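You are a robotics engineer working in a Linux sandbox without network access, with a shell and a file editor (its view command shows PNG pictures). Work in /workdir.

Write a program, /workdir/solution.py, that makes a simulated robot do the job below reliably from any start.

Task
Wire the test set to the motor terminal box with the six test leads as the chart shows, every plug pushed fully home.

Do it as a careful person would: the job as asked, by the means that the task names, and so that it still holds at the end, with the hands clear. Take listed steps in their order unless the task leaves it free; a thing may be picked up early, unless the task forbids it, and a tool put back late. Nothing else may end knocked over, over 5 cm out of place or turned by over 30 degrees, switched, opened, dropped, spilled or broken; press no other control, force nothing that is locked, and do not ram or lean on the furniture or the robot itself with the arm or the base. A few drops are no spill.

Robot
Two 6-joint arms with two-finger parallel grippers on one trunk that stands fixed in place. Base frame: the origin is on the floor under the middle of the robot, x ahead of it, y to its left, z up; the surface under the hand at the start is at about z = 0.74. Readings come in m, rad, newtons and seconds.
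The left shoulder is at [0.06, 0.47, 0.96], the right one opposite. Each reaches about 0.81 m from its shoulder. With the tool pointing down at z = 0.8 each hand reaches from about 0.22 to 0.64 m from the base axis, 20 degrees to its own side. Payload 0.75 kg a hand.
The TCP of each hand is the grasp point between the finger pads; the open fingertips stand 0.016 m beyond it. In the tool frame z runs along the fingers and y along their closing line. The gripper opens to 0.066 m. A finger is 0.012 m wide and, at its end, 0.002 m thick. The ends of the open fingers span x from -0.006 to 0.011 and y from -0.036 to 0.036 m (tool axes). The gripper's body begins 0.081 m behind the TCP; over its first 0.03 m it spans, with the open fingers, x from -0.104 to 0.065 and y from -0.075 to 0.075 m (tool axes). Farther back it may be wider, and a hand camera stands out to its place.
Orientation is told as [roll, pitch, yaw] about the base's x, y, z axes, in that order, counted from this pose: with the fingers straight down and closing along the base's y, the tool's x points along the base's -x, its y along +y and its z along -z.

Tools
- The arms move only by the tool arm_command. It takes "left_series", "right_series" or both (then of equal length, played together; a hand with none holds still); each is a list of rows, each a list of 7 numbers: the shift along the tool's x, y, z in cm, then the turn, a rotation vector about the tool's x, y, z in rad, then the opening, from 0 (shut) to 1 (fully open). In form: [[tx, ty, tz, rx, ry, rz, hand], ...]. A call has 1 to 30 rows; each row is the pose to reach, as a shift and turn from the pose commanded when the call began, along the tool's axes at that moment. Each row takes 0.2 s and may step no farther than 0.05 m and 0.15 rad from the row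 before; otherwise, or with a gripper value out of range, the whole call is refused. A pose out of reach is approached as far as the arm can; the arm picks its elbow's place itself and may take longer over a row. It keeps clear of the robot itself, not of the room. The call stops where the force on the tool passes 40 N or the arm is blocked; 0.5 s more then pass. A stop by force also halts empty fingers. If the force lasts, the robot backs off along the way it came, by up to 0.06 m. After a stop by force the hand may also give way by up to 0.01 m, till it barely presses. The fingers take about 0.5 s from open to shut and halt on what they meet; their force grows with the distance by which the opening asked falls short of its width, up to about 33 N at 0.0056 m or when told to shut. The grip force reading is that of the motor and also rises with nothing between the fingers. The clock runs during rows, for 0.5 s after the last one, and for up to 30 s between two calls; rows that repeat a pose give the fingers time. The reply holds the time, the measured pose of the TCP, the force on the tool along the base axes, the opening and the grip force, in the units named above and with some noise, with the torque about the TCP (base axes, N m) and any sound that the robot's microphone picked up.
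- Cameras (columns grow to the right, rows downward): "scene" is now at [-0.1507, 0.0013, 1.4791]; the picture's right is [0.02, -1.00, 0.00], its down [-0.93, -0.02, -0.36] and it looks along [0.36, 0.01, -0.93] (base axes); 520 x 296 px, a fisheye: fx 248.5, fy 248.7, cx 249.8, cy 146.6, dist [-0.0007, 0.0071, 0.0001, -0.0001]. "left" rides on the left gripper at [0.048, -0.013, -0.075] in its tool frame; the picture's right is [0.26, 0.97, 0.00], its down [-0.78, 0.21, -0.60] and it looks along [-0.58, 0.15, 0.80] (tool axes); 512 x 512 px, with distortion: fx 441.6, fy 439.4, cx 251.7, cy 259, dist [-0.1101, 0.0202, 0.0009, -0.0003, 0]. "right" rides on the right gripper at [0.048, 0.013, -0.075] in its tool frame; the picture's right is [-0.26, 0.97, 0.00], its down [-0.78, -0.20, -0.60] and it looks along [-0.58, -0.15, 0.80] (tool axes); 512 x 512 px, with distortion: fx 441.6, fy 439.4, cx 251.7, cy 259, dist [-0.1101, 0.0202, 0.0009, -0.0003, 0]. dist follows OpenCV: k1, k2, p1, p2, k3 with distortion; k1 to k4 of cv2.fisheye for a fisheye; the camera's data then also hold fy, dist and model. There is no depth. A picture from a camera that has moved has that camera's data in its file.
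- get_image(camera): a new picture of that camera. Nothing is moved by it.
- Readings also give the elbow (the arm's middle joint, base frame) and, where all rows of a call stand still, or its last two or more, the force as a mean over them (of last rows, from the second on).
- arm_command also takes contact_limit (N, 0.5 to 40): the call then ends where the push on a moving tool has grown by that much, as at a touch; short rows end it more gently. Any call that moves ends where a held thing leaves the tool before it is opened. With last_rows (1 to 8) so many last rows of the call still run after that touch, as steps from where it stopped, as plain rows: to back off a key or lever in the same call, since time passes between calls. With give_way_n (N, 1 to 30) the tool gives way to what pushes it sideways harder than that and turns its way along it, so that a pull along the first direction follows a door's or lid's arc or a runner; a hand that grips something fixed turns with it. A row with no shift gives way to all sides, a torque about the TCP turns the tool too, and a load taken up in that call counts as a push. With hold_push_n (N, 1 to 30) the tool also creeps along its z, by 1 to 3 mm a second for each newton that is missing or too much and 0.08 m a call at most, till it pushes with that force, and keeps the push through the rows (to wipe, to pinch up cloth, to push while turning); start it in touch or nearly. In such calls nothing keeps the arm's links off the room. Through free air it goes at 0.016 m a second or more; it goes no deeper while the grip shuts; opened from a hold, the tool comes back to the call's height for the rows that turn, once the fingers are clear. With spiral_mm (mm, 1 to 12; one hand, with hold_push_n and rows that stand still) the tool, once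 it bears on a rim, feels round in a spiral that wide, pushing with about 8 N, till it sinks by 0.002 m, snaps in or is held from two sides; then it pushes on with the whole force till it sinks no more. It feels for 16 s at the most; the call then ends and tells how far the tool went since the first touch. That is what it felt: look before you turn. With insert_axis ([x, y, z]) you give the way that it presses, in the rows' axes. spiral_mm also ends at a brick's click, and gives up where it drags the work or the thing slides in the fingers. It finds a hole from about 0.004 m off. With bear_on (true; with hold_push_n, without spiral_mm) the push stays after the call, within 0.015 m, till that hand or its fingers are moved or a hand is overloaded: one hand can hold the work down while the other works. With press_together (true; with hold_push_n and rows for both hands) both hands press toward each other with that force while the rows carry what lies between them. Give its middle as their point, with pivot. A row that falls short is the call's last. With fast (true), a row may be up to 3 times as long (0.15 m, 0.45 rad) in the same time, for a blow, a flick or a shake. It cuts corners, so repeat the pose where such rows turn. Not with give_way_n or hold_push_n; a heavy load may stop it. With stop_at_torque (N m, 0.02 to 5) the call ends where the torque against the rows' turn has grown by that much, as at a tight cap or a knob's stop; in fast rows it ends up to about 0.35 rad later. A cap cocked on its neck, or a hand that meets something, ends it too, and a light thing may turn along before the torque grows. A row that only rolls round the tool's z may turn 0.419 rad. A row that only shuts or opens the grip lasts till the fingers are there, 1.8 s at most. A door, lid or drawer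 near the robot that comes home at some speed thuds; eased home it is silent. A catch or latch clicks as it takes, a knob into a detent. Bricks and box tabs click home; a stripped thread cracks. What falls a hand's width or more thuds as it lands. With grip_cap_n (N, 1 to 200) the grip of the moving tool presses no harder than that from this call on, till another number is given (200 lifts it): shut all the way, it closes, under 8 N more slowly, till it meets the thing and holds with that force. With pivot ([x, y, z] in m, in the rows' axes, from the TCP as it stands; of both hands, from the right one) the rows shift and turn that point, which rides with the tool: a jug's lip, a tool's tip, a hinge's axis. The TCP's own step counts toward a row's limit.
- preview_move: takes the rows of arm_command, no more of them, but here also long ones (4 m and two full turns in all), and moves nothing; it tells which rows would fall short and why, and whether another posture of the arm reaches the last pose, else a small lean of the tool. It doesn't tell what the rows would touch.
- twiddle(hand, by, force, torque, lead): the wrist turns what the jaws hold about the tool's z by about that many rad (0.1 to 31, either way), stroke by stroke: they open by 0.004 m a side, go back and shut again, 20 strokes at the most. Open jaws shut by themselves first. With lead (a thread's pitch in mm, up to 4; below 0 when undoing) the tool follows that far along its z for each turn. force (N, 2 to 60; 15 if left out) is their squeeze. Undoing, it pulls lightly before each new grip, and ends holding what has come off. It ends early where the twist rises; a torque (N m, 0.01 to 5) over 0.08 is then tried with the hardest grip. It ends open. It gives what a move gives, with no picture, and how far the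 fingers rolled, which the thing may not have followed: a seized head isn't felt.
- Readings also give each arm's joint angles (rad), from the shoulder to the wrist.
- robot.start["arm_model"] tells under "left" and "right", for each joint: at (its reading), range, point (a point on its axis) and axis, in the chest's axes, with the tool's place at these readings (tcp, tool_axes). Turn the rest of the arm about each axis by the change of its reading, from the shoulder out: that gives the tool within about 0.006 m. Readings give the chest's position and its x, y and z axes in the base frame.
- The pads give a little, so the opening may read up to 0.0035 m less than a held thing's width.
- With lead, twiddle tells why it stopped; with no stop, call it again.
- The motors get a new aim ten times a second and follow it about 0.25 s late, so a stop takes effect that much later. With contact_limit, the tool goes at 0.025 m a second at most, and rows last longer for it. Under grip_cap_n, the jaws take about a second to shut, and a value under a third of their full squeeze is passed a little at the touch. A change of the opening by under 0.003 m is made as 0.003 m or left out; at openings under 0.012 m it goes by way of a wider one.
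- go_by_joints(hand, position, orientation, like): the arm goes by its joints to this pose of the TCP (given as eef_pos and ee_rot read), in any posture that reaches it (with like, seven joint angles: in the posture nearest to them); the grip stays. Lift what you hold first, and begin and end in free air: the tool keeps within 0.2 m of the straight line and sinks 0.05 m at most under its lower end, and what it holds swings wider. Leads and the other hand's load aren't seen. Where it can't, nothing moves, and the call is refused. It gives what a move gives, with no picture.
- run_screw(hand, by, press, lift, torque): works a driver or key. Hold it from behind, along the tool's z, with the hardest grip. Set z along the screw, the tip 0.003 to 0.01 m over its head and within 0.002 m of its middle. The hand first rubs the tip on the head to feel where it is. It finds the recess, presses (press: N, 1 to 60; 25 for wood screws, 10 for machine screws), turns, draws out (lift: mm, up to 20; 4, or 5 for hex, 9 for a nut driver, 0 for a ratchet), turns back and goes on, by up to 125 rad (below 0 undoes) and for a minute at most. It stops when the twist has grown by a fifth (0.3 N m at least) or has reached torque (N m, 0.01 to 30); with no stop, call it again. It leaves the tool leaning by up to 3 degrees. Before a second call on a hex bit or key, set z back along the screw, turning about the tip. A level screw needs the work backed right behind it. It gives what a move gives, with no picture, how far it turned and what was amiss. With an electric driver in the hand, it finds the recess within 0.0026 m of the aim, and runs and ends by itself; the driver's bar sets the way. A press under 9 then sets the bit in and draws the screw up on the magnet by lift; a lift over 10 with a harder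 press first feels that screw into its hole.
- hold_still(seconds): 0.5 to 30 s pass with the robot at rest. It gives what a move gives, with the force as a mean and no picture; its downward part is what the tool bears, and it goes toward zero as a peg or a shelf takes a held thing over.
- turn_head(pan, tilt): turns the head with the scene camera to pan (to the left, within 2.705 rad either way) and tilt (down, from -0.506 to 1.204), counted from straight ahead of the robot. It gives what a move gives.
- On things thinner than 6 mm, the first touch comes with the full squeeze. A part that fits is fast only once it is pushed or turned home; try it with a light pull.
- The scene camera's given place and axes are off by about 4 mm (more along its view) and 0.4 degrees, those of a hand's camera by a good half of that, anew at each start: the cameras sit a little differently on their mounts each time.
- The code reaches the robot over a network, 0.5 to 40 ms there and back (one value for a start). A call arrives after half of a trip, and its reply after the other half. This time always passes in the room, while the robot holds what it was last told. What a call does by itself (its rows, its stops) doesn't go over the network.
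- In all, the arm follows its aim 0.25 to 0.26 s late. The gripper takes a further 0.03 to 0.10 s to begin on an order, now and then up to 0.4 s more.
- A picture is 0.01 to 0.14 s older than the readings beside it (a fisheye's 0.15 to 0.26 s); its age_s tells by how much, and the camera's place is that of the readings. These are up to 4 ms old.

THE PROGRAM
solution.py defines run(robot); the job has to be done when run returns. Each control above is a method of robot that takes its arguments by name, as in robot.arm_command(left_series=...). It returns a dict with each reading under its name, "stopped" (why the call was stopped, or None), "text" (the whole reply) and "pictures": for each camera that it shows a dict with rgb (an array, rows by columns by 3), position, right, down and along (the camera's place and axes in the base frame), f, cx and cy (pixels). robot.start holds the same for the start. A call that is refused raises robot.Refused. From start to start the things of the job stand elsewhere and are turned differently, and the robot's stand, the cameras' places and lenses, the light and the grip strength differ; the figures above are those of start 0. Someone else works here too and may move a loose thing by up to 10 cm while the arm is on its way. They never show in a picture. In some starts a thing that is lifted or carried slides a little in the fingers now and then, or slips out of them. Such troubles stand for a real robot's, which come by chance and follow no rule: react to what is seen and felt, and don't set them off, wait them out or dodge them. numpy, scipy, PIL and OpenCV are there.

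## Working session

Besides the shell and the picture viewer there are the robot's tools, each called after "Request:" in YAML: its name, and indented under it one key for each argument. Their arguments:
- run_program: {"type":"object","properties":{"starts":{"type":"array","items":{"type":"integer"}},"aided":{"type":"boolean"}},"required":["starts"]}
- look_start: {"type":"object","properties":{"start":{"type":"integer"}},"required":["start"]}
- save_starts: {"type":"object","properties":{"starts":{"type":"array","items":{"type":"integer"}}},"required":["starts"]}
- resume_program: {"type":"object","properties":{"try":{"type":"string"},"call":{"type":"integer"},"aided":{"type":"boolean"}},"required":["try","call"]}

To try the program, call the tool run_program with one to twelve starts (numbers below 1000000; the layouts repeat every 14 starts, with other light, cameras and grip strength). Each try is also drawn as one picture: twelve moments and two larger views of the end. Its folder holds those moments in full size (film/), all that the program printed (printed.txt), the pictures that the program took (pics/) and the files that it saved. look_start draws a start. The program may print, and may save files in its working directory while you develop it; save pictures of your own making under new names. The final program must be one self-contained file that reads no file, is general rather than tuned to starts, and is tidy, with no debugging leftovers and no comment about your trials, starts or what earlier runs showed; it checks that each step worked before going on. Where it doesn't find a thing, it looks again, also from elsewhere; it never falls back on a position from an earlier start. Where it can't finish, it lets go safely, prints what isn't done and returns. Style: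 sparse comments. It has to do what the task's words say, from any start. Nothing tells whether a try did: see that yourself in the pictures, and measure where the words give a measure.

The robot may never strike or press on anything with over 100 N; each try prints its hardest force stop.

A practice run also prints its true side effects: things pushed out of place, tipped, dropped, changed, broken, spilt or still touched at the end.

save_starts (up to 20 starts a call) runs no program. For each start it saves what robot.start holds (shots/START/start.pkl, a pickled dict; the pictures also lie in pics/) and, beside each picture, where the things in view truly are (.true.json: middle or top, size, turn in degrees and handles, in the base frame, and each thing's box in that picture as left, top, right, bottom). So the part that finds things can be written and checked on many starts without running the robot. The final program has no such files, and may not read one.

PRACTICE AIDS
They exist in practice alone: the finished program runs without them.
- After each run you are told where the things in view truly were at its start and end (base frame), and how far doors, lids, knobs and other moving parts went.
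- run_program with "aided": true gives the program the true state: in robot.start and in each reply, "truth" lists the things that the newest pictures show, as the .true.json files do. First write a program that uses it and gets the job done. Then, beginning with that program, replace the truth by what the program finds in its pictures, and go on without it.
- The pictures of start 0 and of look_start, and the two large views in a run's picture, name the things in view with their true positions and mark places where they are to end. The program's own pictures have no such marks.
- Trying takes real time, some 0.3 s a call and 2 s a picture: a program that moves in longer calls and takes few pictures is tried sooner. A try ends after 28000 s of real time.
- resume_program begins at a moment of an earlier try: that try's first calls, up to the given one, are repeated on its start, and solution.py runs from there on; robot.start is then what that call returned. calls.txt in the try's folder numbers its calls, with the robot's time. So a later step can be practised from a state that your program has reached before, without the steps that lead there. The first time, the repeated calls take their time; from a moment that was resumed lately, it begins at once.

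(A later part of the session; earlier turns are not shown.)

View /workdir/dev/v.png

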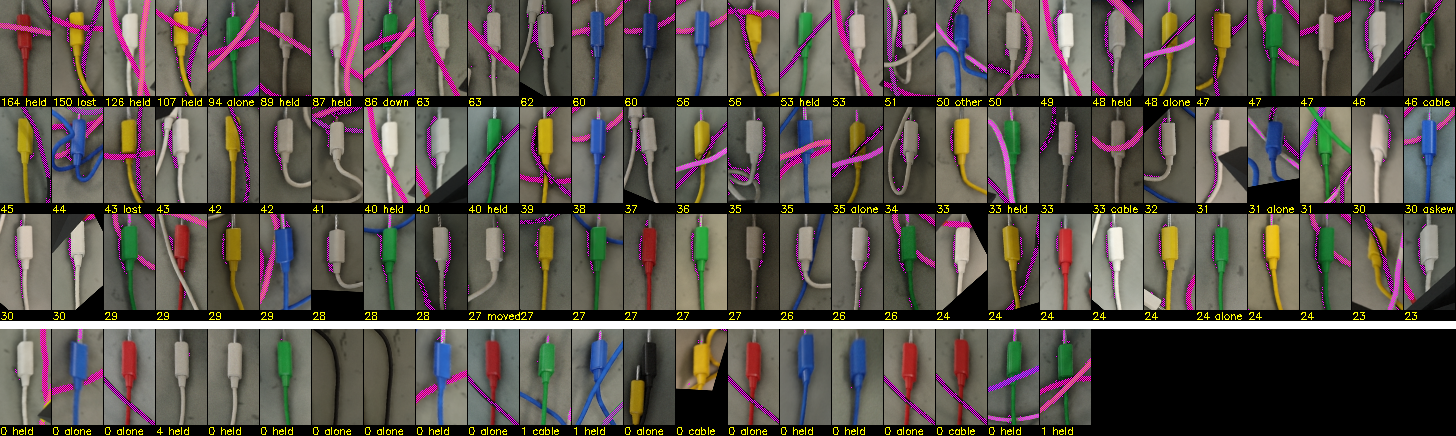

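```bash
cd /workdir && ls && wc -l src/* && cat src/g_job.py
```

```text
dev
pics
runs
shots
solution.py
src
start0
  175 src/a_head.py
  104 src/b_fit.py
  174 src/c_panel.py
  102 src/c_read.py
  224 src/d_arm.py
  283 src/e_plug.py
  102 src/f_room.py
  721 src/g_job.py
 1885 total
# ---------------------------------------------------------------- the job

CARRY, ALOFT = TABLE + 0.11, TABLE + 0.135
SHORT = 0.0015
SHOULDER = -BODY_HALF - 0.008


class Job:
    """A socket is (panel, place), both counted from the left."""

    def __init__(self, robot):
        self.robot = robot
        self.arms = [Arm(robot, name) for name in SIDE]
        self.panels = []
        self.board = None
        self.chart = {}
        self.loose = {colour: [] for colour in COLOURS}
        self.misses = dict.fromkeys(COLOURS, 0)
        self.moves = dict.fromkeys(COLOURS, 0)
        self.wired = {}
        self.snapped = set()
        self.busy = None
        self.held = None
        self.colour = None
        self.origin = None

    # ------------------------------------------------------------ getting about

    @property
    def boxes(self):
        return [panel.pose for panel in self.panels]

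    def seat(self, socket, depth=HOME):
        """The pose of a plug whose pin is this deep in a socket."""
        return self.panels[socket[0]].pose @ pose(SOCKETS[socket[1]] + (depth - PIN_END, 0, 0))

    def clearance(self, tool, opening, load=(), but=None):
        """How far the hand keeps from the boxes, their plugs, what stands behind and the robot's beam, and its body from the bench."""
        points = apply(tool, np.vstack([HAND, finger_points(opening), *load]))
        room = [box_distance(self.boxes, points), points[:len(HAND), 2].min() - TABLE - 0.01,
                np.maximum(points[:, 0] - BEAM_FRONT, points[:, 2] - BEAM_TOP).min()]
        plugs = [apply(self.seat(socket), SPINE) for socket in self.wired if socket != but]
        return min(room + [hand_distance(tool, opening, np.vstack(plugs)) - BODY_RADIUS] if plugs else room)

    def usable(self, arm, tool, opening=NARROW, margin=0.004, elbow=0.65, but=None):
        return self.clearance(tool, opening, but=but) > margin and arm.posture(tool, elbow) is not None

    def ascent(self, arm, low, height, opening, load=()):
        """Two stops from a pose up to this height, as far along the fingers as there is room."""
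        full = max(0, height - low[2, 3]) / max(0.6, -low[2, 2])
        least, ways = min(0.01, self.clearance(low, opening, load) - 0.002), []
        for along, back in ((full, 0), (0.04, 0), (0, 0), (0.02, 0.04), (0, 0.06)):
            first = backed(low, min(along, full))
            top = arm.drawn_in(lifted(first, height, min(back, full))) if full else low
            steps = (blend(A, B, share) for A, B in ((low, first), (first, top)) for share in (0.25, 0.5, 0.75, 1))
            fault = 2 * any(self.clearance(T, opening, load) < least for T in steps) + any(arm.posture(T, 0.45) is None for T in (first, top) if not np.allclose(T, low))
            ways.append((fault, [first, top]))
            if not fault:
                break
        return min(ways, key=lambda way: way[0])[1]

    def go(self, arm, *stops, **options):
        """Move; a hand that is held back gives way, so that a cable that it has caught goes slack."""
        try:
            arm.move(*stops, **options)
        except Snag:
            eased = (shifted(arm.tool, arm.force * distance / (np.linalg.norm(arm.force) + 1)) for distance in (0.05, 0.03, 0.015))
            for T in itertools.islice((T for T in eased if T[2, 3] > TABLE + 0.03 and self.usable(arm, T, arm.opening, elbow=0.4)), 1):
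                arm.move(T, step=0.015, learn=False)
            raise

    def rise(self, arm):
        if arm.tool[2, 3] < ALOFT - 0.015:
            self.go(arm, *self.ascent(arm, arm.tool, ALOFT, arm.opening), step=0.025, rest=0, learn=False)

    def travel(self, arm, goal, opening=None, low=False):
        """Go up, across over the cables and down to a pose; or else straight and low."""
        if self.busy not in (None, arm):
            self.park(self.busy)
        self.busy = arm
        if opening and opening > arm.opening + 0.01:
            self.rise(arm)
        arm.expect(goal)
        floor, load, step = (ALOFT, (), 0.04) if self.held is None else (TABLE if low else CARRY, [apply(self.held, PIN[-16::4])], 0.025)
        start, width = arm.tool, opening or arm.opening
        least = min(0.01, *(self.clearance(T, width, load) - 0.003 for T in (start, goal)))
        up, down = (self.ascent(arm, T, floor, width, load) for T in (start, goal))
        for more, back in ((0, 0), (0, 0.03), (0.03, 0.05), (0.06, 0), (0.06, 0.08), (0.12, 0.03), (0.12, 0.12)):
            stops = [*up, *(arm.drawn_in(lifted(way[1], floor + more, back)) for way in (up, down)), *down[::-1], goal]
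            stops = [T for T, last in zip(stops, [start] + stops) if not np.allclose(T, last)] or [goal]
            path = arm.route(stops, 0.02)
            if path and min(self.clearance(arm.forward(q)[0], width, load) for q in path) >= least:
                return self.go(arm, *stops, grip=opening and min(1.0, opening / JAW), step=step)
        raise Setback(f"no clear way to {goal[:3, 3].round(2)}")

    def park(self, arm):
        goal = pose((0.25, 0.40 * arm.side, 1.05), tool_axes(rad(20)))
        if arm.tool[2, 3] < ALOFT + 0.05:
            self.busy = arm
            self.travel(arm, shifted(goal, (0.03, -0.08 * arm.side, -0.07)), JAW)
        arm.move(goal, grip=1)
        if self.busy is arm:
            self.busy = None

    def look(self, arm, first=None, doubt=0.02):
        """A hand picture; where a panel shows, it also tells where the hand truly is."""
        view = arm.look()
        ahead = apply(view.pose, (0, 0, 0.15))
        view.anchor = None
        tries = [(first, doubt)] if first and doubt < 0.02 else []
        tries += [(panel, 0.02 if arm.offsets else 0.06) for panel in sorted(self.panels, key=lambda p: (p is not first, np.linalg.norm(p.pose[:3, 3] - ahead)))]
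        for panel, doubt in tries:
            T = panel.track(view, doubt)
            if T is not None:
                arm.correct(view, panel.pose @ inv(T))
                view.anchor = panel
                break
        return view

    # ------------------------------------------------------------ the boxes and the chart

    def find_boxes(self):
        for arm in self.arms:
            self.park(arm)
        for pan, tilt in ((0, 0.75), (0.15, 0.6), (-0.15, 0.9)):
            self.robot.turn_head(pan=pan, tilt=tilt)
            scene = View(self.robot.get_image(camera="scene")["pictures"]["scene"])
            boxes, self.board = spot_boxes(scene), spot_chart(scene)
            if boxes and self.board is not None:
                self.panels = [Panel(T) for T in boxes]
                return
        raise Setback("the two boxes and the chart were not found")

    def learn_panels(self):
        sightings = []
        for arm, panel in zip(self.arms, self.panels):
            views, yaw = [], yaw_of(panel.pose)
            for distance, lean, aside in ((0.40, 20, 0), (0.45, 15, 0), (0.45, 15, 0.02), (0.45, 15, -0.02), (0.5, 5, 0), (0.48, 10, 0)):
                target = apply(panel.pose, (0, aside + np.clip((inv(panel.pose) @ panel.apparent)[1, 3], -0.06, 0.06), 0.005))
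                arm.move(arm.aimed_at(target, distance, rad(lean), yaw - rad(10) * arm.side, (-0.015, 0, 0.016)))
                views.append(arm.look())
                if panel.learn(views[-1]):
                    break
            else:
                raise Setback("a socket panel could not be made out")
            for distance, lean, aside, swing in ((0.27, 20, -0.09, -15), (0.22, 25, 0.06, -20)):
                target = apply(panel.pose, (0, aside * arm.side, 0))
                arm.move(arm.aimed_at(target, distance, rad(lean), yaw + rad(swing) * arm.side))
                views.append(arm.look())
            mount, quality = fit_mount(views, arm.mount, arm.opening)
            dbg("mount", arm.name, quality, gap(arm.mount, mount) * 1e3)
            if quality > 0.6:
                for view in views:
                    view.pose = view.pose @ inv(arm.mount) @ mount
                    hide_fingers(view, mount, arm.opening)
                arm.mount = mount
            sightings += views[-3:]
            self.park(arm)
        self.place_panels(sightings)

    def place_panels(self, views):
        """Put the panels where the hand cameras' places and their pictures agree best."""
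        rough = np.array([[*p.pose[:2, 3], yaw_of(p.pose)] for p in self.panels])
        seen = [(view, [(k, T) for k, T in enumerate(p.track(view, 0.06) for p in self.panels) if T is not None]) for view in views]
        placed = lambda x: [flat(px, py, TABLE + SOCKET_HEIGHT, yaw) for px, py, yaw in x.reshape(2, 3)]

        def residuals(x):
            poses, parts = placed(x), [((x.reshape(2, 3) - rough) / (0.015, 0.01, 0.03)).ravel()]
            for view, found in seen:
                cameras = [poses[k] @ inv(T) for k, T in found]
                parts += [gap(view.pose, camera)[[0, 1, 5]] / (0.005, 0.005, 0.08) for camera in cameras]
                if len(cameras) == 2:
                    parts.append(gap(*cameras)[[0, 1, 5]] / (0.003, 0.003, 0.012))
            return np.concatenate(parts)

        x = least_squares(residuals, rough.ravel(), loss="soft_l1", x_scale=0.01).x
        dbg("panels", rough.ravel(), x, [[k for k, _ in found] for _, found in seen], residuals(x))
        for panel, T in zip(self.panels, placed(x)):
            panel.pose = T

    def read_chart(self):
        """Match the chart's labels with those over the sockets."""
        shapes, seen = [label_shapes(panel) for panel in self.panels], {}
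        arm = self.arms[int(self.board[1, 3] < 0)]
        for distance, aside, lean in ((0.62, -0.02, 42), (0.55, -0.1, 42), (0.55, 0.09, 42), (0.5, -0.13, 30), (0.5, 0.12, 30)):
            target = apply(self.board, (0, aside, 0))
            self.travel(arm, arm.aimed_at(target, distance, rad(lean), yaw_of(self.board) - rad(15) * arm.side, (-0.022, 0, 0.016)))
            rows = read_rows(self.look(arm), self.board, shapes)
            if rows:
                colours = tuple(rows[0])
                seen[colours] = np.maximum(seen.get(colours, 0), rows[1])
                self.chart = match_sockets(colours, seen[colours])
                dbg("== chart", self.chart)
                if self.chart:
                    return
        raise Setback("the chart could not be read")

    # ------------------------------------------------------------ finding plugs

    def inspect(self, spot, distance, swing=0.0, panel=None):
        """Look down on a place of the bench."""
        target = np.array([*spot[:2], LYING])
        near = self.arms[int(target[1] < (0 if self.busy is None else -0.05 * self.busy.side))]
        for arm, lean, more in itertools.product([near] + self.arms, (0, 10, -10, 20, 30), (0, 0.03, 0.06, 0.1)):
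            tool = arm.aimed_at(target, distance + more, rad(lean), swing - rad(15) * arm.side, (0.004, 0, 0.016))
            if tool[2, 3] > ALOFT - 0.01 and self.usable(arm, tool, JAW, 0.015, 0.55):
                self.travel(arm, tool, JAW)
                return self.look(arm, panel)
        raise Setback(f"no view of {target.round(2)}")

    def open_sockets(self, colour):
        return [socket for socket in self.chart[colour] if socket not in self.wired]

    def plugs(self, colour):
        """The loose plugs of a lead as last seen, the left one first."""
        return sorted((T for _, T in self.loose[colour]), key=lambda T: -T[1, 3])

    def note_plugs(self, view, spot, size, colour):
        """Tells whether all loose plugs of this lead are known now."""
        seated = [view.pixels(self.seat(socket)[:3, 3]) for socket in self.chart[colour] if socket in self.wired]
        fresh = [plug for plug in find_plugs(view, self.boxes, spot, size, colour)
                 if all(np.linalg.norm(view.pixels(plug[1][:3, 3]) - uv) > 20 for uv in seated)]
        same = lambda one, other: np.linalg.norm(one[1][:2, 3] - other[1][:2, 3]) < 0.03
        older = [old for old in self.loose[colour] if not any(same(old, new) and new[0] > old[0] for new in fresh)]
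        fresh = [new for new in fresh if not any(same(old, new) for old in older)]
        wanted = len(self.open_sockets(colour))
        self.loose[colour] = sorted(fresh + older, key=lambda plug: -plug[0])[:wanted]
        dbg("plugs", colour, [((T[:2, 3] * 1e3).round().tolist(), round(np.degrees(yaw_of(T))), round(q, 2)) for q, T in self.loose[colour]])
        return len(self.loose[colour]) == wanted

    def sweep(self):
        for y in np.arange(0.525, -0.6, -0.15):
            with contextlib.suppress(Setback):
                view = self.inspect((0.44, y), 0.33)
                for colour in COLOURS:
                    self.note_plugs(view, (0.44, y), 0.4, colour)

    def locate(self, colour):
        """Fresh poses of the loose plugs of this lead, sought where they were and then ever farther off."""
        guesses, last_seen, self.loose[colour] = [T[:2, 3] for T in self.plugs(colour)], self.loose[colour], []
        spots = [np.mean([other for other in guesses if np.linalg.norm(other - guess) < 0.1], 0) for guess in guesses]
        spots = [spot for k, spot in enumerate(spots) if k == 0 or not np.allclose(spot, spots[0])]
        grid = [np.array([x, y]) for k, x in enumerate((0.32, 0.42, 0.52)) for y in np.arange(-0.55 + 0.07 * (k % 2), 0.6, 0.14)]
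        ends = spots + [self.seat(socket)[:2, 3] for socket in self.chart[colour] if socket in self.wired]
        grid.sort(key=lambda spot: min([np.linalg.norm(spot - end) for end in ends], default=0))
        looks = [(spot, distance, swing) for distance, swing in ((0.24, 0), (0.31, 0.45), (0.27, -0.45)) for spot in spots]
        for k, (spot, distance, swing) in enumerate(looks + [(spot, 0.3, 0) for spot in grid]):
            if self.loose[colour] and k >= len(looks) + 8:
                break
            if k < len(looks) and any(np.linalg.norm(T[:2, 3] - spot) < 0.02 for T in self.plugs(colour)):
                continue
            with contextlib.suppress(Setback):
                if self.note_plugs(self.inspect(spot, distance, swing * np.sign(spot[1])), spot, 0.36, colour):
                    break
        if not self.loose[colour]:
            self.loose[colour] = last_seen
            raise Impasse(f"a {colour} plug was not found")
        return self.plugs(colour)

    # ------------------------------------------------------------ choosing what to do

    def socket_roll(self, arm, socket, grip, strict=True):
        """The least roll about the pin with which this arm serves a socket, or None."""
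        choices = [(0, 0.9), (8, 0.9), (16, 0.9), (16, 0.7), (22, 0.7)] + ([] if strict else [(22, 0.5), (30, 0.5), (-10, 0.5)])
        for roll, elbow in choices:
< truncated lines 283-453 >
...self.loose[colour] if known[1] is not plug]
        self.draw_out(arm, tool, 0 if by_tail else 0.025)
        if not by_tail and fouled(self.watch(arm, fresh=True), arm.mount, colour, self.held):
            raise Snag(f"another cable came up with the {colour} plug")

    def draw_out(self, arm, tool, distance):
        """Lift the plug just taken, first drawing its pin from under any cable."""
        low = backed(tool, 0.008)
        drawn = shifted(low, -distance * self.origin[:3, 0])
        if not self.usable(arm, drawn, arm.opening, min(0.01, self.clearance(low, arm.opening) - 0.002), 0.55):
            drawn = low
        arm.move(low, drawn, backed(drawn, 0.007), self.ascent(arm, drawn, tool[2, 3] + 0.045, arm.opening)[1], step=0.012)

    def watch(self, arm, panel=None, doubt=0.02, fresh=False):
        """See how the plug sits in the fingers; tells the picture."""
        view = self.look(arm, panel, doubt)
        held = fit_held(view, arm.mount, arm.opening, self.colour, self.held, fresh) if arm.opening > 0.008 else None
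        if held is None:
            raise Setback(f"the {self.colour} plug is no longer seen in the fingers")
        self.held = held
        return view

    def put_down(self, arm, place, grip, low=False):
        axes = (place @ grip)[:3, :3]
        tool = pose(place[:3, 3] - axes @ self.held[:3, 3], axes)
        self.travel(arm, shifted(tool, (0, 0, 0.025)), low=low)
        self.look(arm)
        tips = np.vstack([finger_corners(side, arm.opening)[:4] for side in (1, -1)])
        sink = apply(tool, np.vstack([tips, apply(self.held, BODY)]))[:, 2].min() - TABLE
        arm.move(shifted(tool, (0, 0, -sink - 0.001)), step=0.008, learn=False)
        self.let_go(arm)
        arm.move(backed(arm.tool, 0.012), step=0.012, rest=0, learn=False)
        arm.move(*self.ascent(arm, arm.tool, TABLE + 0.065, 0.05), grip=0.05 / JAW, step=0.012, rest=0, learn=False)

    def let_go(self, arm):
        self.loose[self.colour].insert(0, (1.0, level(arm.tool @ self.held)))
        self.held = None
        arm.set_grip(NARROW)

    def refuges(self, here):
        """Places for a plug after a setback; first one inside the lead that it lay by, whose cable may have caught it."""
        places = [flat(x, here[1, 3], LYING, yaw) for x in (0.35, 0.39, 0.43) for yaw in (0, yaw_of(here))]
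        if self.origin is None:
            return places
        for path in self.lead_paths():
            if np.linalg.norm(path[:, :2] - self.origin[:2, 3], axis=1).min() < 0.05:
                inward = np.array([0.46, path[:, 1].mean()]) - self.origin[:2, 3]
                spots = [self.origin[:2, 3] + inward * min(1, far / np.linalg.norm(inward)) for far in (0.05, 0.03, 0.015)]
                places = [flat(*spot, LYING, yaw) for spot in spots for yaw in (yaw_of(self.origin), 0)] + places
                break
        return places + [self.origin]

    def recover(self, colour, setback):
        """After a setback: lay down what is held and get the hand up."""
        dbg("!! setback", setback)
        self.misses[colour] += 1
        arm = self.busy
        if self.held is not None and arm.opening > SHUT:
            with contextlib.suppress(Setback):
                here = arm.tool @ self.held
                if box_distance(self.boxes, apply(here, PIN)) < 0.03 and here[2, 3] > LYING + 0.02:
                    arm.move(shifted(arm.tool, -0.03 * here[:3, 0]), step=0.012)
                grip = upright(inv(self.held))
                place = next((T for T in self.refuges(here) if self.can_take(arm, T, grip, -0.1)), None)
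                if place is not None:
                    self.put_down(arm, place, grip, isinstance(setback, Snag))
        if self.held is not None:
            self.let_go(arm)
        if arm is not None:
            with contextlib.suppress(Setback):
                self.rise(arm)

    # ------------------------------------------------------------ plugging in

    def lined_up(self, arm, socket, depth):
        """The tool pose that has the held plug's pin this deep in a socket."""
        grip = upright(inv(self.held))
        roll = self.socket_roll(arm, socket, grip, False)
        if roll is None:
            raise Setback(f"the {self.colour} plug sits askew in the fingers")
        return self.seat(socket, depth) @ nudge([0, 0, 0, roll, 0, 0]) @ grip

    def pin_tip(self, arm, socket, doubt=0.004):
        """Where the held pin's tip is, counted from the mouth of a socket; None if the panel is not made out."""
        panel = self.panels[socket[0]]
        view = self.watch(arm, panel, doubt)
        tip = apply(inv(self.seat(socket, PIN_END)) @ view.pose @ inv(arm.mount) @ self.held, (PIN_END, 0, 0))
        dbg("tip", tip * 1e3, arm.force, view.anchor is panel)
        return tip if view.anchor is panel else None

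    def enter(self, arm, socket, aside):
        """Steer the pin into its socket by sight, and the last bit by feel; tells whether it is in."""
        def step(place, push=(0, 0, 0), learn=True):
            arm.creep(pose(apply(mouth, place) - axes @ apply(self.held, (PIN_END, 0, 0)), axes), mouth[:3, :3] @ push, learn)
            return self.pin_tip(arm, socket)

        arm.move(self.lined_up(arm, socket, -0.026), step=0.012)
        at = self.pin_tip(arm, socket, 0.01)
        mouth, axes = self.seat(socket, PIN_END), self.lined_up(arm, socket, 0)[:3, :3]
        for depth in (-0.018, -0.011, -0.005, -0.001):
            at = None if at is None else step(aside + (depth, 0, 0))
        for tries in range(8):
            if at is None or at[0] > 0.0035 or np.linalg.norm((aside - at)[1:]) > 0.005:
                break
            miss = (aside - at) * (0, 1, 1)
            beyond = miss * min(1, 0.0004 * tries / (np.linalg.norm(miss) + 1e-6))
            at = step(aside + beyond + (at[0] + 0.002, 0, 0), 800 * beyond + (1.5 + 0.4 * tries, 0, 0), False)
        return at is not None and at[0] > 0.0035 and np.linalg.norm(at[1:]) < 0.0025

    def plug_in(self, arm, socket):
        arm.snapped = False
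        self.travel(arm, shifted(self.lined_up(arm, socket, -0.045), (0, 0, 0.012)))
        for rise in (0.03, 0.06, None):
            if self.pin_tip(arm, socket, 0.02) is not None:
                break
            if rise is None:
                raise Setback("the panel is hidden")
            arm.move(shifted(self.lined_up(arm, socket, -0.045 - rise), (0, 0, rise)), step=0.02)
        for aside in 0.0013 * np.array([(0, 0, 0), (0, 0, 1), (0, 0, -1), (0, 1, 0), (0, -1, 0)]):
            if self.enter(arm, socket, aside):
                self.misses[self.colour] = 0
                return self.seat_fully(arm, socket)
        raise Setback(f"the {self.colour} plug did not find its socket")

    def push_home(self, arm, socket):
        """Push straight, ever harder, till the plug snaps in. The hand keeps its bearing, so that the pin does not jam."""
        seat, axes = self.seat(socket, 0), arm.tool[:3, :3]
        for force in (7, 13, 18, 22, 25, 28, 31, 34):
            plug = arm.tool @ self.held
            depth = (inv(seat) @ plug)[0, 3]
            if depth < 0.001:
                raise Setback(f"the {self.colour} plug came out of its socket")
            if arm.snapped or depth > HOME + 0.004 or arm.opening < SHUT:
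                break
            goal = pose(plug[:3, 3] + seat[:3, 0] * np.clip(HOME - depth, 0, 0.003) - axes @ self.held[:3, 3], axes)
            arm.creep(goal, seat[:3, 0] * force, learn=False)
            self.look(arm, self.panels[socket[0]], 0.004)
            dbg("push", force, (inv(seat) @ arm.tool @ self.held)[0, 3] * 1e3, arm.force)
        arm.creep(arm.tool, learn=False)
        if arm.snapped:
            self.snapped.add(socket)

    def is_home(self, socket, depth):
        return socket in self.snapped and depth is not None and depth > HOME - SHORT

    def comb(self, arm, socket, way):
        """Stroke the panel on both sides of a plug, upward (1) or downward (-1), to free a cable that it pinches."""
        mouth = arm.tool @ inv(upright(inv(self.seat(socket, PIN_END)) @ arm.tool))
        for lean in (35, 30, 25):
            axes = mouth[:3, :3] @ tool_axes(rad(lean))
            tip = axes @ (finger_corners(1, 0)[2] * (1, 0, 1))
            stroke = [pose(apply(mouth, (x, 0, way * z)) - tip, axes)
                      for x, z in ((-0.014, -0.02), (-0.003, -0.02), (0, -0.016), (0, -0.004), (0, 0.008), (0, 0.02), (0, 0.02), (-0.014, 0.02))]
            if all(arm.posture(T, 0.4) is not None for T in stroke):
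                arm.move(*stroke[:2], grip=0.02 / JAW, step=0.008, learn=False)
                for k, T in enumerate(stroke[2:-1]):
                    self.look(arm, self.panels[socket[0]], 0.004)
                    arm.creep(T, mouth[:3, :3] @ (2, 0, way * k), learn=False)
                    dbg("comb", apply(inv(mouth), arm.tool[:3, 3] + tip) * 1e3, arm.force)
                return arm.move(stroke[-1], step=0.008, learn=False)

    def seat_fully(self, arm, socket):
        """Push the held plug home and let go. Without a snap it is taken afresh, unless twice seen to be right in."""
        depths = []
        for way in (0, None) if socket in self.snapped else (0, -1, 1, None):
            self.push_home(arm, socket)
            arm.set_grip(NARROW)
            self.held, self.wired[socket] = None, self.colour
            depth = seated_depth(self.look(arm, self.panels[socket[0]]), self.colour, self.seat(socket))
            depths.append(depth or 0)
            if sum(seen > HOME - SHORT / 3 for seen in depths) > 1:
                self.snapped.add(socket)
            dbg("== seated", self.colour, socket, socket in self.snapped, depth)
            if depth is None or self.is_home(socket, depth) or way is None:
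                break
            grip = next((grip for server, grip in self.seated_grips(socket) if server is arm), None)
            if grip is None:
                break
            if way and depth < HOME - SHORT:
                self.comb(arm, socket, way)
            self.take_seated(arm, socket, grip, depth)
        arm.move(backed(arm.tool, 0.05), step=0.015, rest=0, learn=False)
        if depth is None:
            self.verify(socket)

    def seated_grips(self, socket):
        return [(arm, nudge([0, 0, 0, self.socket_roll(arm, socket, grip), 0, 0]) @ grip) for arm, grip in self.servers(self.wired[socket], socket)]

    def take_seated(self, arm, socket, grip, depth):
        """Take a plug in its socket close behind its body, so that it cannot slide in the fingers when pushed."""
        tool = self.seat(socket, min(depth, HOME)) @ shifted(grip, (SHOULDER - apply(grip, PAD)[0], 0, 0))
        arm.snapped = False
        for distance in (0.012, 0):
            arm.move(backed(tool, distance), grip=NARROW / JAW, step=0.008)
            self.look(arm, self.panels[socket[0]])
        arm.creep(tool)
        arm.set_grip(0, 3)
        if not SHUT < arm.opening < 0.0155:
            arm.set_grip(NARROW)
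            raise Setback(f"the fingers did not close on the seated {self.wired[socket]} plug")
        self.colour, self.held, self.origin = self.wired.pop(socket), inv(arm.tool) @ self.seat(socket, depth), None

    def depth_from_above(self, socket):
        """The deepest that a socket's plug is seen to sit, or None if it isn't seen."""
        panel, depths = self.panels[socket[0]], []
        for swing in (0, 0.4, -0.4):
            view = self.inspect(apply(self.seat(socket), (0.005, 0, 0)), 0.24, swing, panel)
            depth = seated_depth(view, self.wired[socket], self.seat(socket)) if view.anchor is panel else None
            depths += [] if depth is None else [depth]
            if depths and depths[0] > HOME - SHORT / 2:
                break
        dbg("== check", self.wired[socket], socket, np.array(depths) * 1e3)
        return np.median(depths) if depths else None

    def verify(self, socket):
        """Tells whether this socket's plug is home. If not, it is pushed in again, or noted as loose."""
        colour, panel, depth = self.wired[socket], self.panels[socket[0]], self.depth_from_above(socket)
        if self.is_home(socket, depth):
            return True
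        for arm, grip in self.seated_grips(socket)[:1]:
            self.travel(arm, backed(self.seat(socket) @ grip, 0.03), NARROW)
            closer = seated_depth(self.look(arm, panel), colour, self.seat(socket))
            if depth is None and closer is None:
                del self.wired[socket]
                self.snapped.discard(socket)
                self.loose[colour].insert(0, (1.0, level(self.seat(socket, -0.02))))
                raise Setback(f"the {colour} plug is not in its socket")
            if depth is None and self.is_home(socket, closer):
                return True
            self.take_seated(arm, socket, grip, depth if closer is None else closer)
            self.seat_fully(arm, socket)
        return False

    # ------------------------------------------------------------ the whole

    def hindrance(self, colour):
        """Leads that lie in the middle, and that will cover few others, come first."""
        middle = np.mean([box[1, 3] for box in self.boxes]) / 2
        return 0.04 * len(self.covered(colour)) + abs(np.mean([T[1, 3] for T in self.plugs(colour)] or [1]) - middle)

    def connect(self, colour):
        self.make_way(colour)
        for _ in range(10):
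            if self.open_sockets(colour):
                try:
                    self.advance(colour)
                except Setback as setback:
                    self.recover(colour, setback)
                    if isinstance(setback, Impasse):
                        break

    def wire(self):
        """Tells the sockets whose plug was seen to be home at the end."""
        self.find_boxes()
        self.learn_panels()
        self.read_chart()
        self.sweep()
        for _ in range(4):
            waiting = [colour for colour in COLOURS if self.open_sockets(colour)]
            while waiting:
                waiting.sort(key=self.hindrance)
                self.connect(waiting.pop(0))
            home = []
            for socket, colour in sorted(self.wired.items()):
                try:
                    home += [socket] * self.verify(socket)
                except Setback as setback:
                    self.recover(colour, setback)
            dbg("== home", len(home))
            if len(home) == 2 * len(COLOURS):
                break
        return home


def run(robot):
    job = Job(robot)
    try:
        home = job.wire()
        for colour, sockets in job.chart.items():
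            if not set(sockets) <= set(home):
                print(f"Not done: the {colour} lead is not fully home at both ends.")
    except Setback as setback:
        print(f"Not done: {setback}.")
    for arm in job.arms:
        with contextlib.suppress(Setback):
            job.park(arm)
```

```bash
cd /workdir && sed -n 280,460p src/g_job.py
```

```text
    def servers(self, colour, socket):
        """Arms and grips that serve a socket; first those that still do if the plug tilts a little."""
        ways = []
        for lean, along in self.grips(colour, (30, 24, 18, 35, 13)):
            for arm in sorted(self.arms, key=lambda arm: -arm.side * self.seat(socket)[1, 3]):
                if self.socket_roll(arm, socket, grip_on_bench(lean, along)) is not None:
                    tight = any(self.socket_roll(arm, socket, grip_on_bench(lean + tilt, along), False) is None for tilt in (0.08, -0.08))
                    ways.append((tight, arm, grip_on_bench(lean, along)))
        return [way[1:] for way in sorted(ways, key=lambda way: way[0])]

    def takers(self, colour, plug):
        """A few arms and grips that lift this plug at all: by its body or, where that keeps failing, by its tail."""
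        leans = (22, 30, 10, 36, 0)
        body = self.grips(colour, leans)
        tail = [(rad(lean), along) for along in np.roll([-0.025, -0.038, -0.05], -(self.misses[colour] // 4)) for lean in leans]
        for places in (tail, body) if self.stuck(colour) else (body, tail):
            grips = (grip_on_bench(lean, along, backwards, rad(roll))
                     for roll in (0, 15, -15, 28, -28) for backwards in (False, True) for lean, along in places)
            ways = ((arm, grip) for grip in grips for arm in sorted(self.arms, key=lambda arm: -arm.side * plug[1, 3]) if self.can_take(arm, plug, grip))
            ways = list(itertools.islice(ways, 8))
            if ways:
                return ways
        raise Impasse(f"the {colour} plug is out of reach")

    def stuck(self, colour):
        return self.misses[colour] % 4 == 3

    def lead_paths(self, coming=None):
        return [slung(*map(self.seat, self.chart[colour])) for colour in COLOURS if colour == coming or not self.open_sockets(colour)]

    def other_end(self, colour, plug):
        ends = [self.seat(socket) for socket in self.chart[colour] if socket in self.wired] or self.plugs(colour)
        return next((T for T in ends if T is not plug), None)

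    def lay_elsewhere(self, colour, plug, goal, servers=(), coming=None):
        """Lay a plug on a free place near the goal, best one from which a server can take it."""
        takers, other, paths = self.takers(colour, plug), self.other_end(colour, plug), self.lead_paths(coming)
        clutter = clutter_map(self.inspect(goal, 0.3), self.boxes, goal, 0.4)
        footprint, places = block((-0.035, 0.035), (-0.02, 0.02), (0, 0)), []
        for x, y, yaw in itertools.product(np.arange(0.33, 0.46, 0.02), goal[1] + np.arange(-0.12, 0.121, 0.015), rad([0, -20, 20, -40, 40, -60, 60, -90, 90])):
            T = flat(x, y, LYING, yaw)
            cost = 3 * clutter(apply(T, footprint)).mean() + 3 * abs(x - goal[0]) + 4 * abs(y - goal[1]) + 0.3 * yaw ** 2
            cost += sum(cover(T, path) for path in paths) + (np.linalg.norm(T[:2, 3] - plug[:2, 3]) < 0.025)
            if other is not None:
                cost += 12 * max(0, cable_needed(T, other) - CABLE + 0.02) + 0.2 * hairpin(T, other)
                cost += 10 * max(0, 0.04 - (y - other[1, 3]) * np.sign(plug[1, 3] - other[1, 3])) * (len(self.loose[colour]) > 1)
            places.append((cost, T))
        best = (np.inf, None)
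        for cost, T in sorted(places, key=lambda place: place[0]):
            if cost > best[0]:
                break
            way = next((way for way in takers if self.can_take(way[0], T, way[1])), None)
            if way:
                rests = [T, T @ flat(0.012, 0.012, 0, 0.35), T @ flat(0.012, -0.012, 0, -0.35)] if servers else []
                cost += sum(0.25 for rest in rests if not any(self.can_take(arm, rest, grip) for arm, grip in servers[:4]))
                best = min(best, (cost, (*way, T)), key=lambda choice: choice[0])
        if best[1] is None:
            raise Setback(f"no place to lay the {colour} plug")
        arm, grip, place = best[1]
        dbg("== lay", colour, arm.name, plug[:2, 3], round(np.degrees(yaw_of(plug))), "to", place[:2, 3], round(np.degrees(yaw_of(place))), best[0])
        self.pick(arm, colour, plug, grip)
        self.put_down(arm, place, grip)
        self.misses[colour] = 0

    def covered(self, colour):
        """The loose plugs of other leads that this lead would lie over."""
        path = slung(*map(self.seat, self.chart[colour]))
        return [(other, T) for other in COLOURS if other != colour for T in self.plugs(other) if cover(T, path) > 0]

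    def make_way(self, colour):
        """Move aside what this lead would cover."""
        for other in [other for other, _ in self.covered(colour)]:
            for _ in range(3):
                try:
                    self.locate(other)
                    for plug in [T for name, T in self.covered(colour) if name == other][:1]:
                        self.lay_elsewhere(other, plug, (plug[0, 3] - 0.05, plug[1, 3]), coming=colour)
                    break
                except Setback as setback:
                    self.recover(other, setback)
                    if isinstance(setback, Impasse):
                        break

    def advance(self, colour):
        """Bring one plug of this lead a step further. Its left end stays the left one, so that the cable gets no coil."""
        plugs, sockets = self.locate(colour), self.open_sockets(colour)
        across = [self.seat(socket)[1, 3] for socket in sockets]
        if len(plugs) == 2:
            faults = [max(0, side * (other[1, 3] - y) + 0.025) + max(0, cable_needed(self.seat(socket), other) - CABLE)
                      + 0.03 * (cover(other, slung(*map(self.seat, sockets))[len(SPINE) * k:][:len(SPINE)]) > 0)
                      for k, (side, other, socket, y) in enumerate(zip((1, -1), plugs[::-1], sockets, across))]
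            ready = [k for k in np.argsort(faults) if faults[k] < 0.015 + 0.02 * self.moves[colour] ** 2]
            pairs = [(plugs[k], sockets[k]) for k in ready]
            leader = int(plugs[0][1, 3] + plugs[1][1, 3] > sum(across))
        else:
            pairs = [(plugs[0], min(sockets, key=lambda socket: abs(self.seat(socket)[1, 3] - plugs[0][1, 3])))]
        for plug, socket in pairs:
            for arm, grip in self.servers(colour, socket):
                if not self.stuck(colour) and self.can_take(arm, plug, grip):
                    dbg("== direct", colour, arm.name, plug[:2, 3], round(np.degrees(yaw_of(plug))), socket)
                    self.pick(arm, colour, plug, grip)
                    return self.plug_in(arm, socket)
        plug, socket = pairs[0] if pairs else (plugs[leader], sockets[leader])
        y = np.clip(self.seat(socket)[1, 3], -0.02, 0.02)
        if not pairs:
            side, other = 1 - 2 * leader, plugs[1 - leader][1, 3]
            y = np.clip(side * max(side * y, side * across[1 - leader] + 0.05), other - 0.3, other + 0.3)
        for other in plugs:
            beside_box = other is not plug and other[0, 3] > 0.5
            if beside_box and not self.misses[colour] and cable_needed(flat(0.35, y, LYING, 0), other) > CABLE - 0.02:
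                return self.lay_elsewhere(colour, other, (0.4, other[1, 3]))
        self.lay_elsewhere(colour, plug, (0.35, y), self.servers(colour, socket))
        self.moves[colour] += 1

    # ------------------------------------------------------------ taking and laying down

    def line_up(self, arm, colour, plug, grip):
        """Bring the fingers close over a lying plug, following it if it has moved; tells the pose to take it in."""
        self.travel(arm, backed(level(plug) @ grip, 0.04), NARROW)
        for look in range(5):
            seen = refit_lying(self.look(arm), self.boxes, colour, plug, 0.65 if look else 0.5)
            if seen is None and not look and not self.misses[colour]:
                raise Setback(f"the {colour} plug is not where it was")
            moved, plug = (0, plug) if seen is None else (np.linalg.norm(seen[:2, 3] - plug[:2, 3]), seen)
            dbg("hover", plug[:3, 3] * 1e3, np.degrees(yaw_of(plug)), moved)
            tool = level(plug) @ grip
            off = (inv(tool) @ arm.tool)[:3, 3]
            if self.clearance(tool, NARROW) < 0 or moved > 0.01 and not self.can_take(arm, plug, grip, -0.1):
                raise Setback(f"the {colour} plug cannot be taken that way")
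            if np.linalg.norm(off[:2]) < 0.003 and off[2] > -0.026:
                break
            if moved > 0.025:
                self.travel(arm, backed(tool, 0.04))
            else:
                arm.move(backed(tool, 0.018 if moved < 0.01 else 0.04), step=0.015)
        return tool

    def pick(self, arm, colour, plug, grip):
        """After a miss the fingers come down a little aside, to get past a cable that lies close."""
        aside, by_tail = (0, 0.0035, -0.0035, 0)[self.misses[colour] % 4], apply(grip, PAD)[0] < -BODY_HALF
        tool = self.line_up(arm, colour, plug, pose((0, aside, 0)) @ grip)
        for sink in (0.002, 0.0055, 0.009):
            height = arm.tool[2, 3]
            arm.move(shifted(tool, (0, 0, -sink)), step=0.008, learn=False)
            dbg("landed", gap(tool, arm.tool)[:3] * 1e3)
            if arm.tool[2, 3] > min(height - 0.0015, tool[2, 3] - sink + 0.003):
                break
        if arm.tool[2, 3] > tool[2, 3] + 0.007:
            raise Setback(f"the fingers did not get down beside the {colour} plug")
        arm.creep(arm.tool, learn=False)
        arm.set_grip(0, 3)
        if not (SHUT if by_tail else 0.009) < arm.opening < 0.0142:
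            arm.set_grip(NARROW)
            raise Setback(f"the fingers did not close on the {colour} plug alone")
        self.colour, self.held, self.origin = colour, inv(upright(grip)), level(tool @ inv(grip))
        self.loose[colour] = [known for known in self.loose[colour] if known[1] is not plug]
        self.draw_out(arm, tool, 0 if by_tail else 0.025)
        if not by_tail and fouled(self.watch(arm, fresh=True), arm.mount, colour, self.held):
            raise Snag(f"another cable came up with the {colour} plug")

    def draw_out(self, arm, tool, distance):
        """Lift the plug just taken, first drawing its pin from under any cable."""
        low = backed(tool, 0.008)
        drawn = shifted(low, -distance * self.origin[:3, 0])
        if not self.usable(arm, drawn, arm.opening, min(0.01, self.clearance(low, arm.opening) - 0.002), 0.55):
            drawn = low
        arm.move(low, drawn, backed(drawn, 0.007), self.ascent(arm, drawn, tool[2, 3] + 0.045, arm.opening)[1], step=0.012)

    def watch(self, arm, panel=None, doubt=0.02, fresh=False):
        """See how the plug sits in the fingers; tells the picture."""
        view = self.look(arm, panel, doubt)
        held = fit_held(view, arm.mount, arm.opening, self.colour, self.held, fresh) if arm.opening > 0.008 else None
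        if held is None:
            raise Setback(f"the {self.colour} plug is no longer seen in the fingers")
        self.held = held
        return view

    def put_down(self, arm, place, grip, low=False):
        axes = (place @ grip)[:3, :3]
        tool = pose(place[:3, 3] - axes @ self.held[:3, 3], axes)
```

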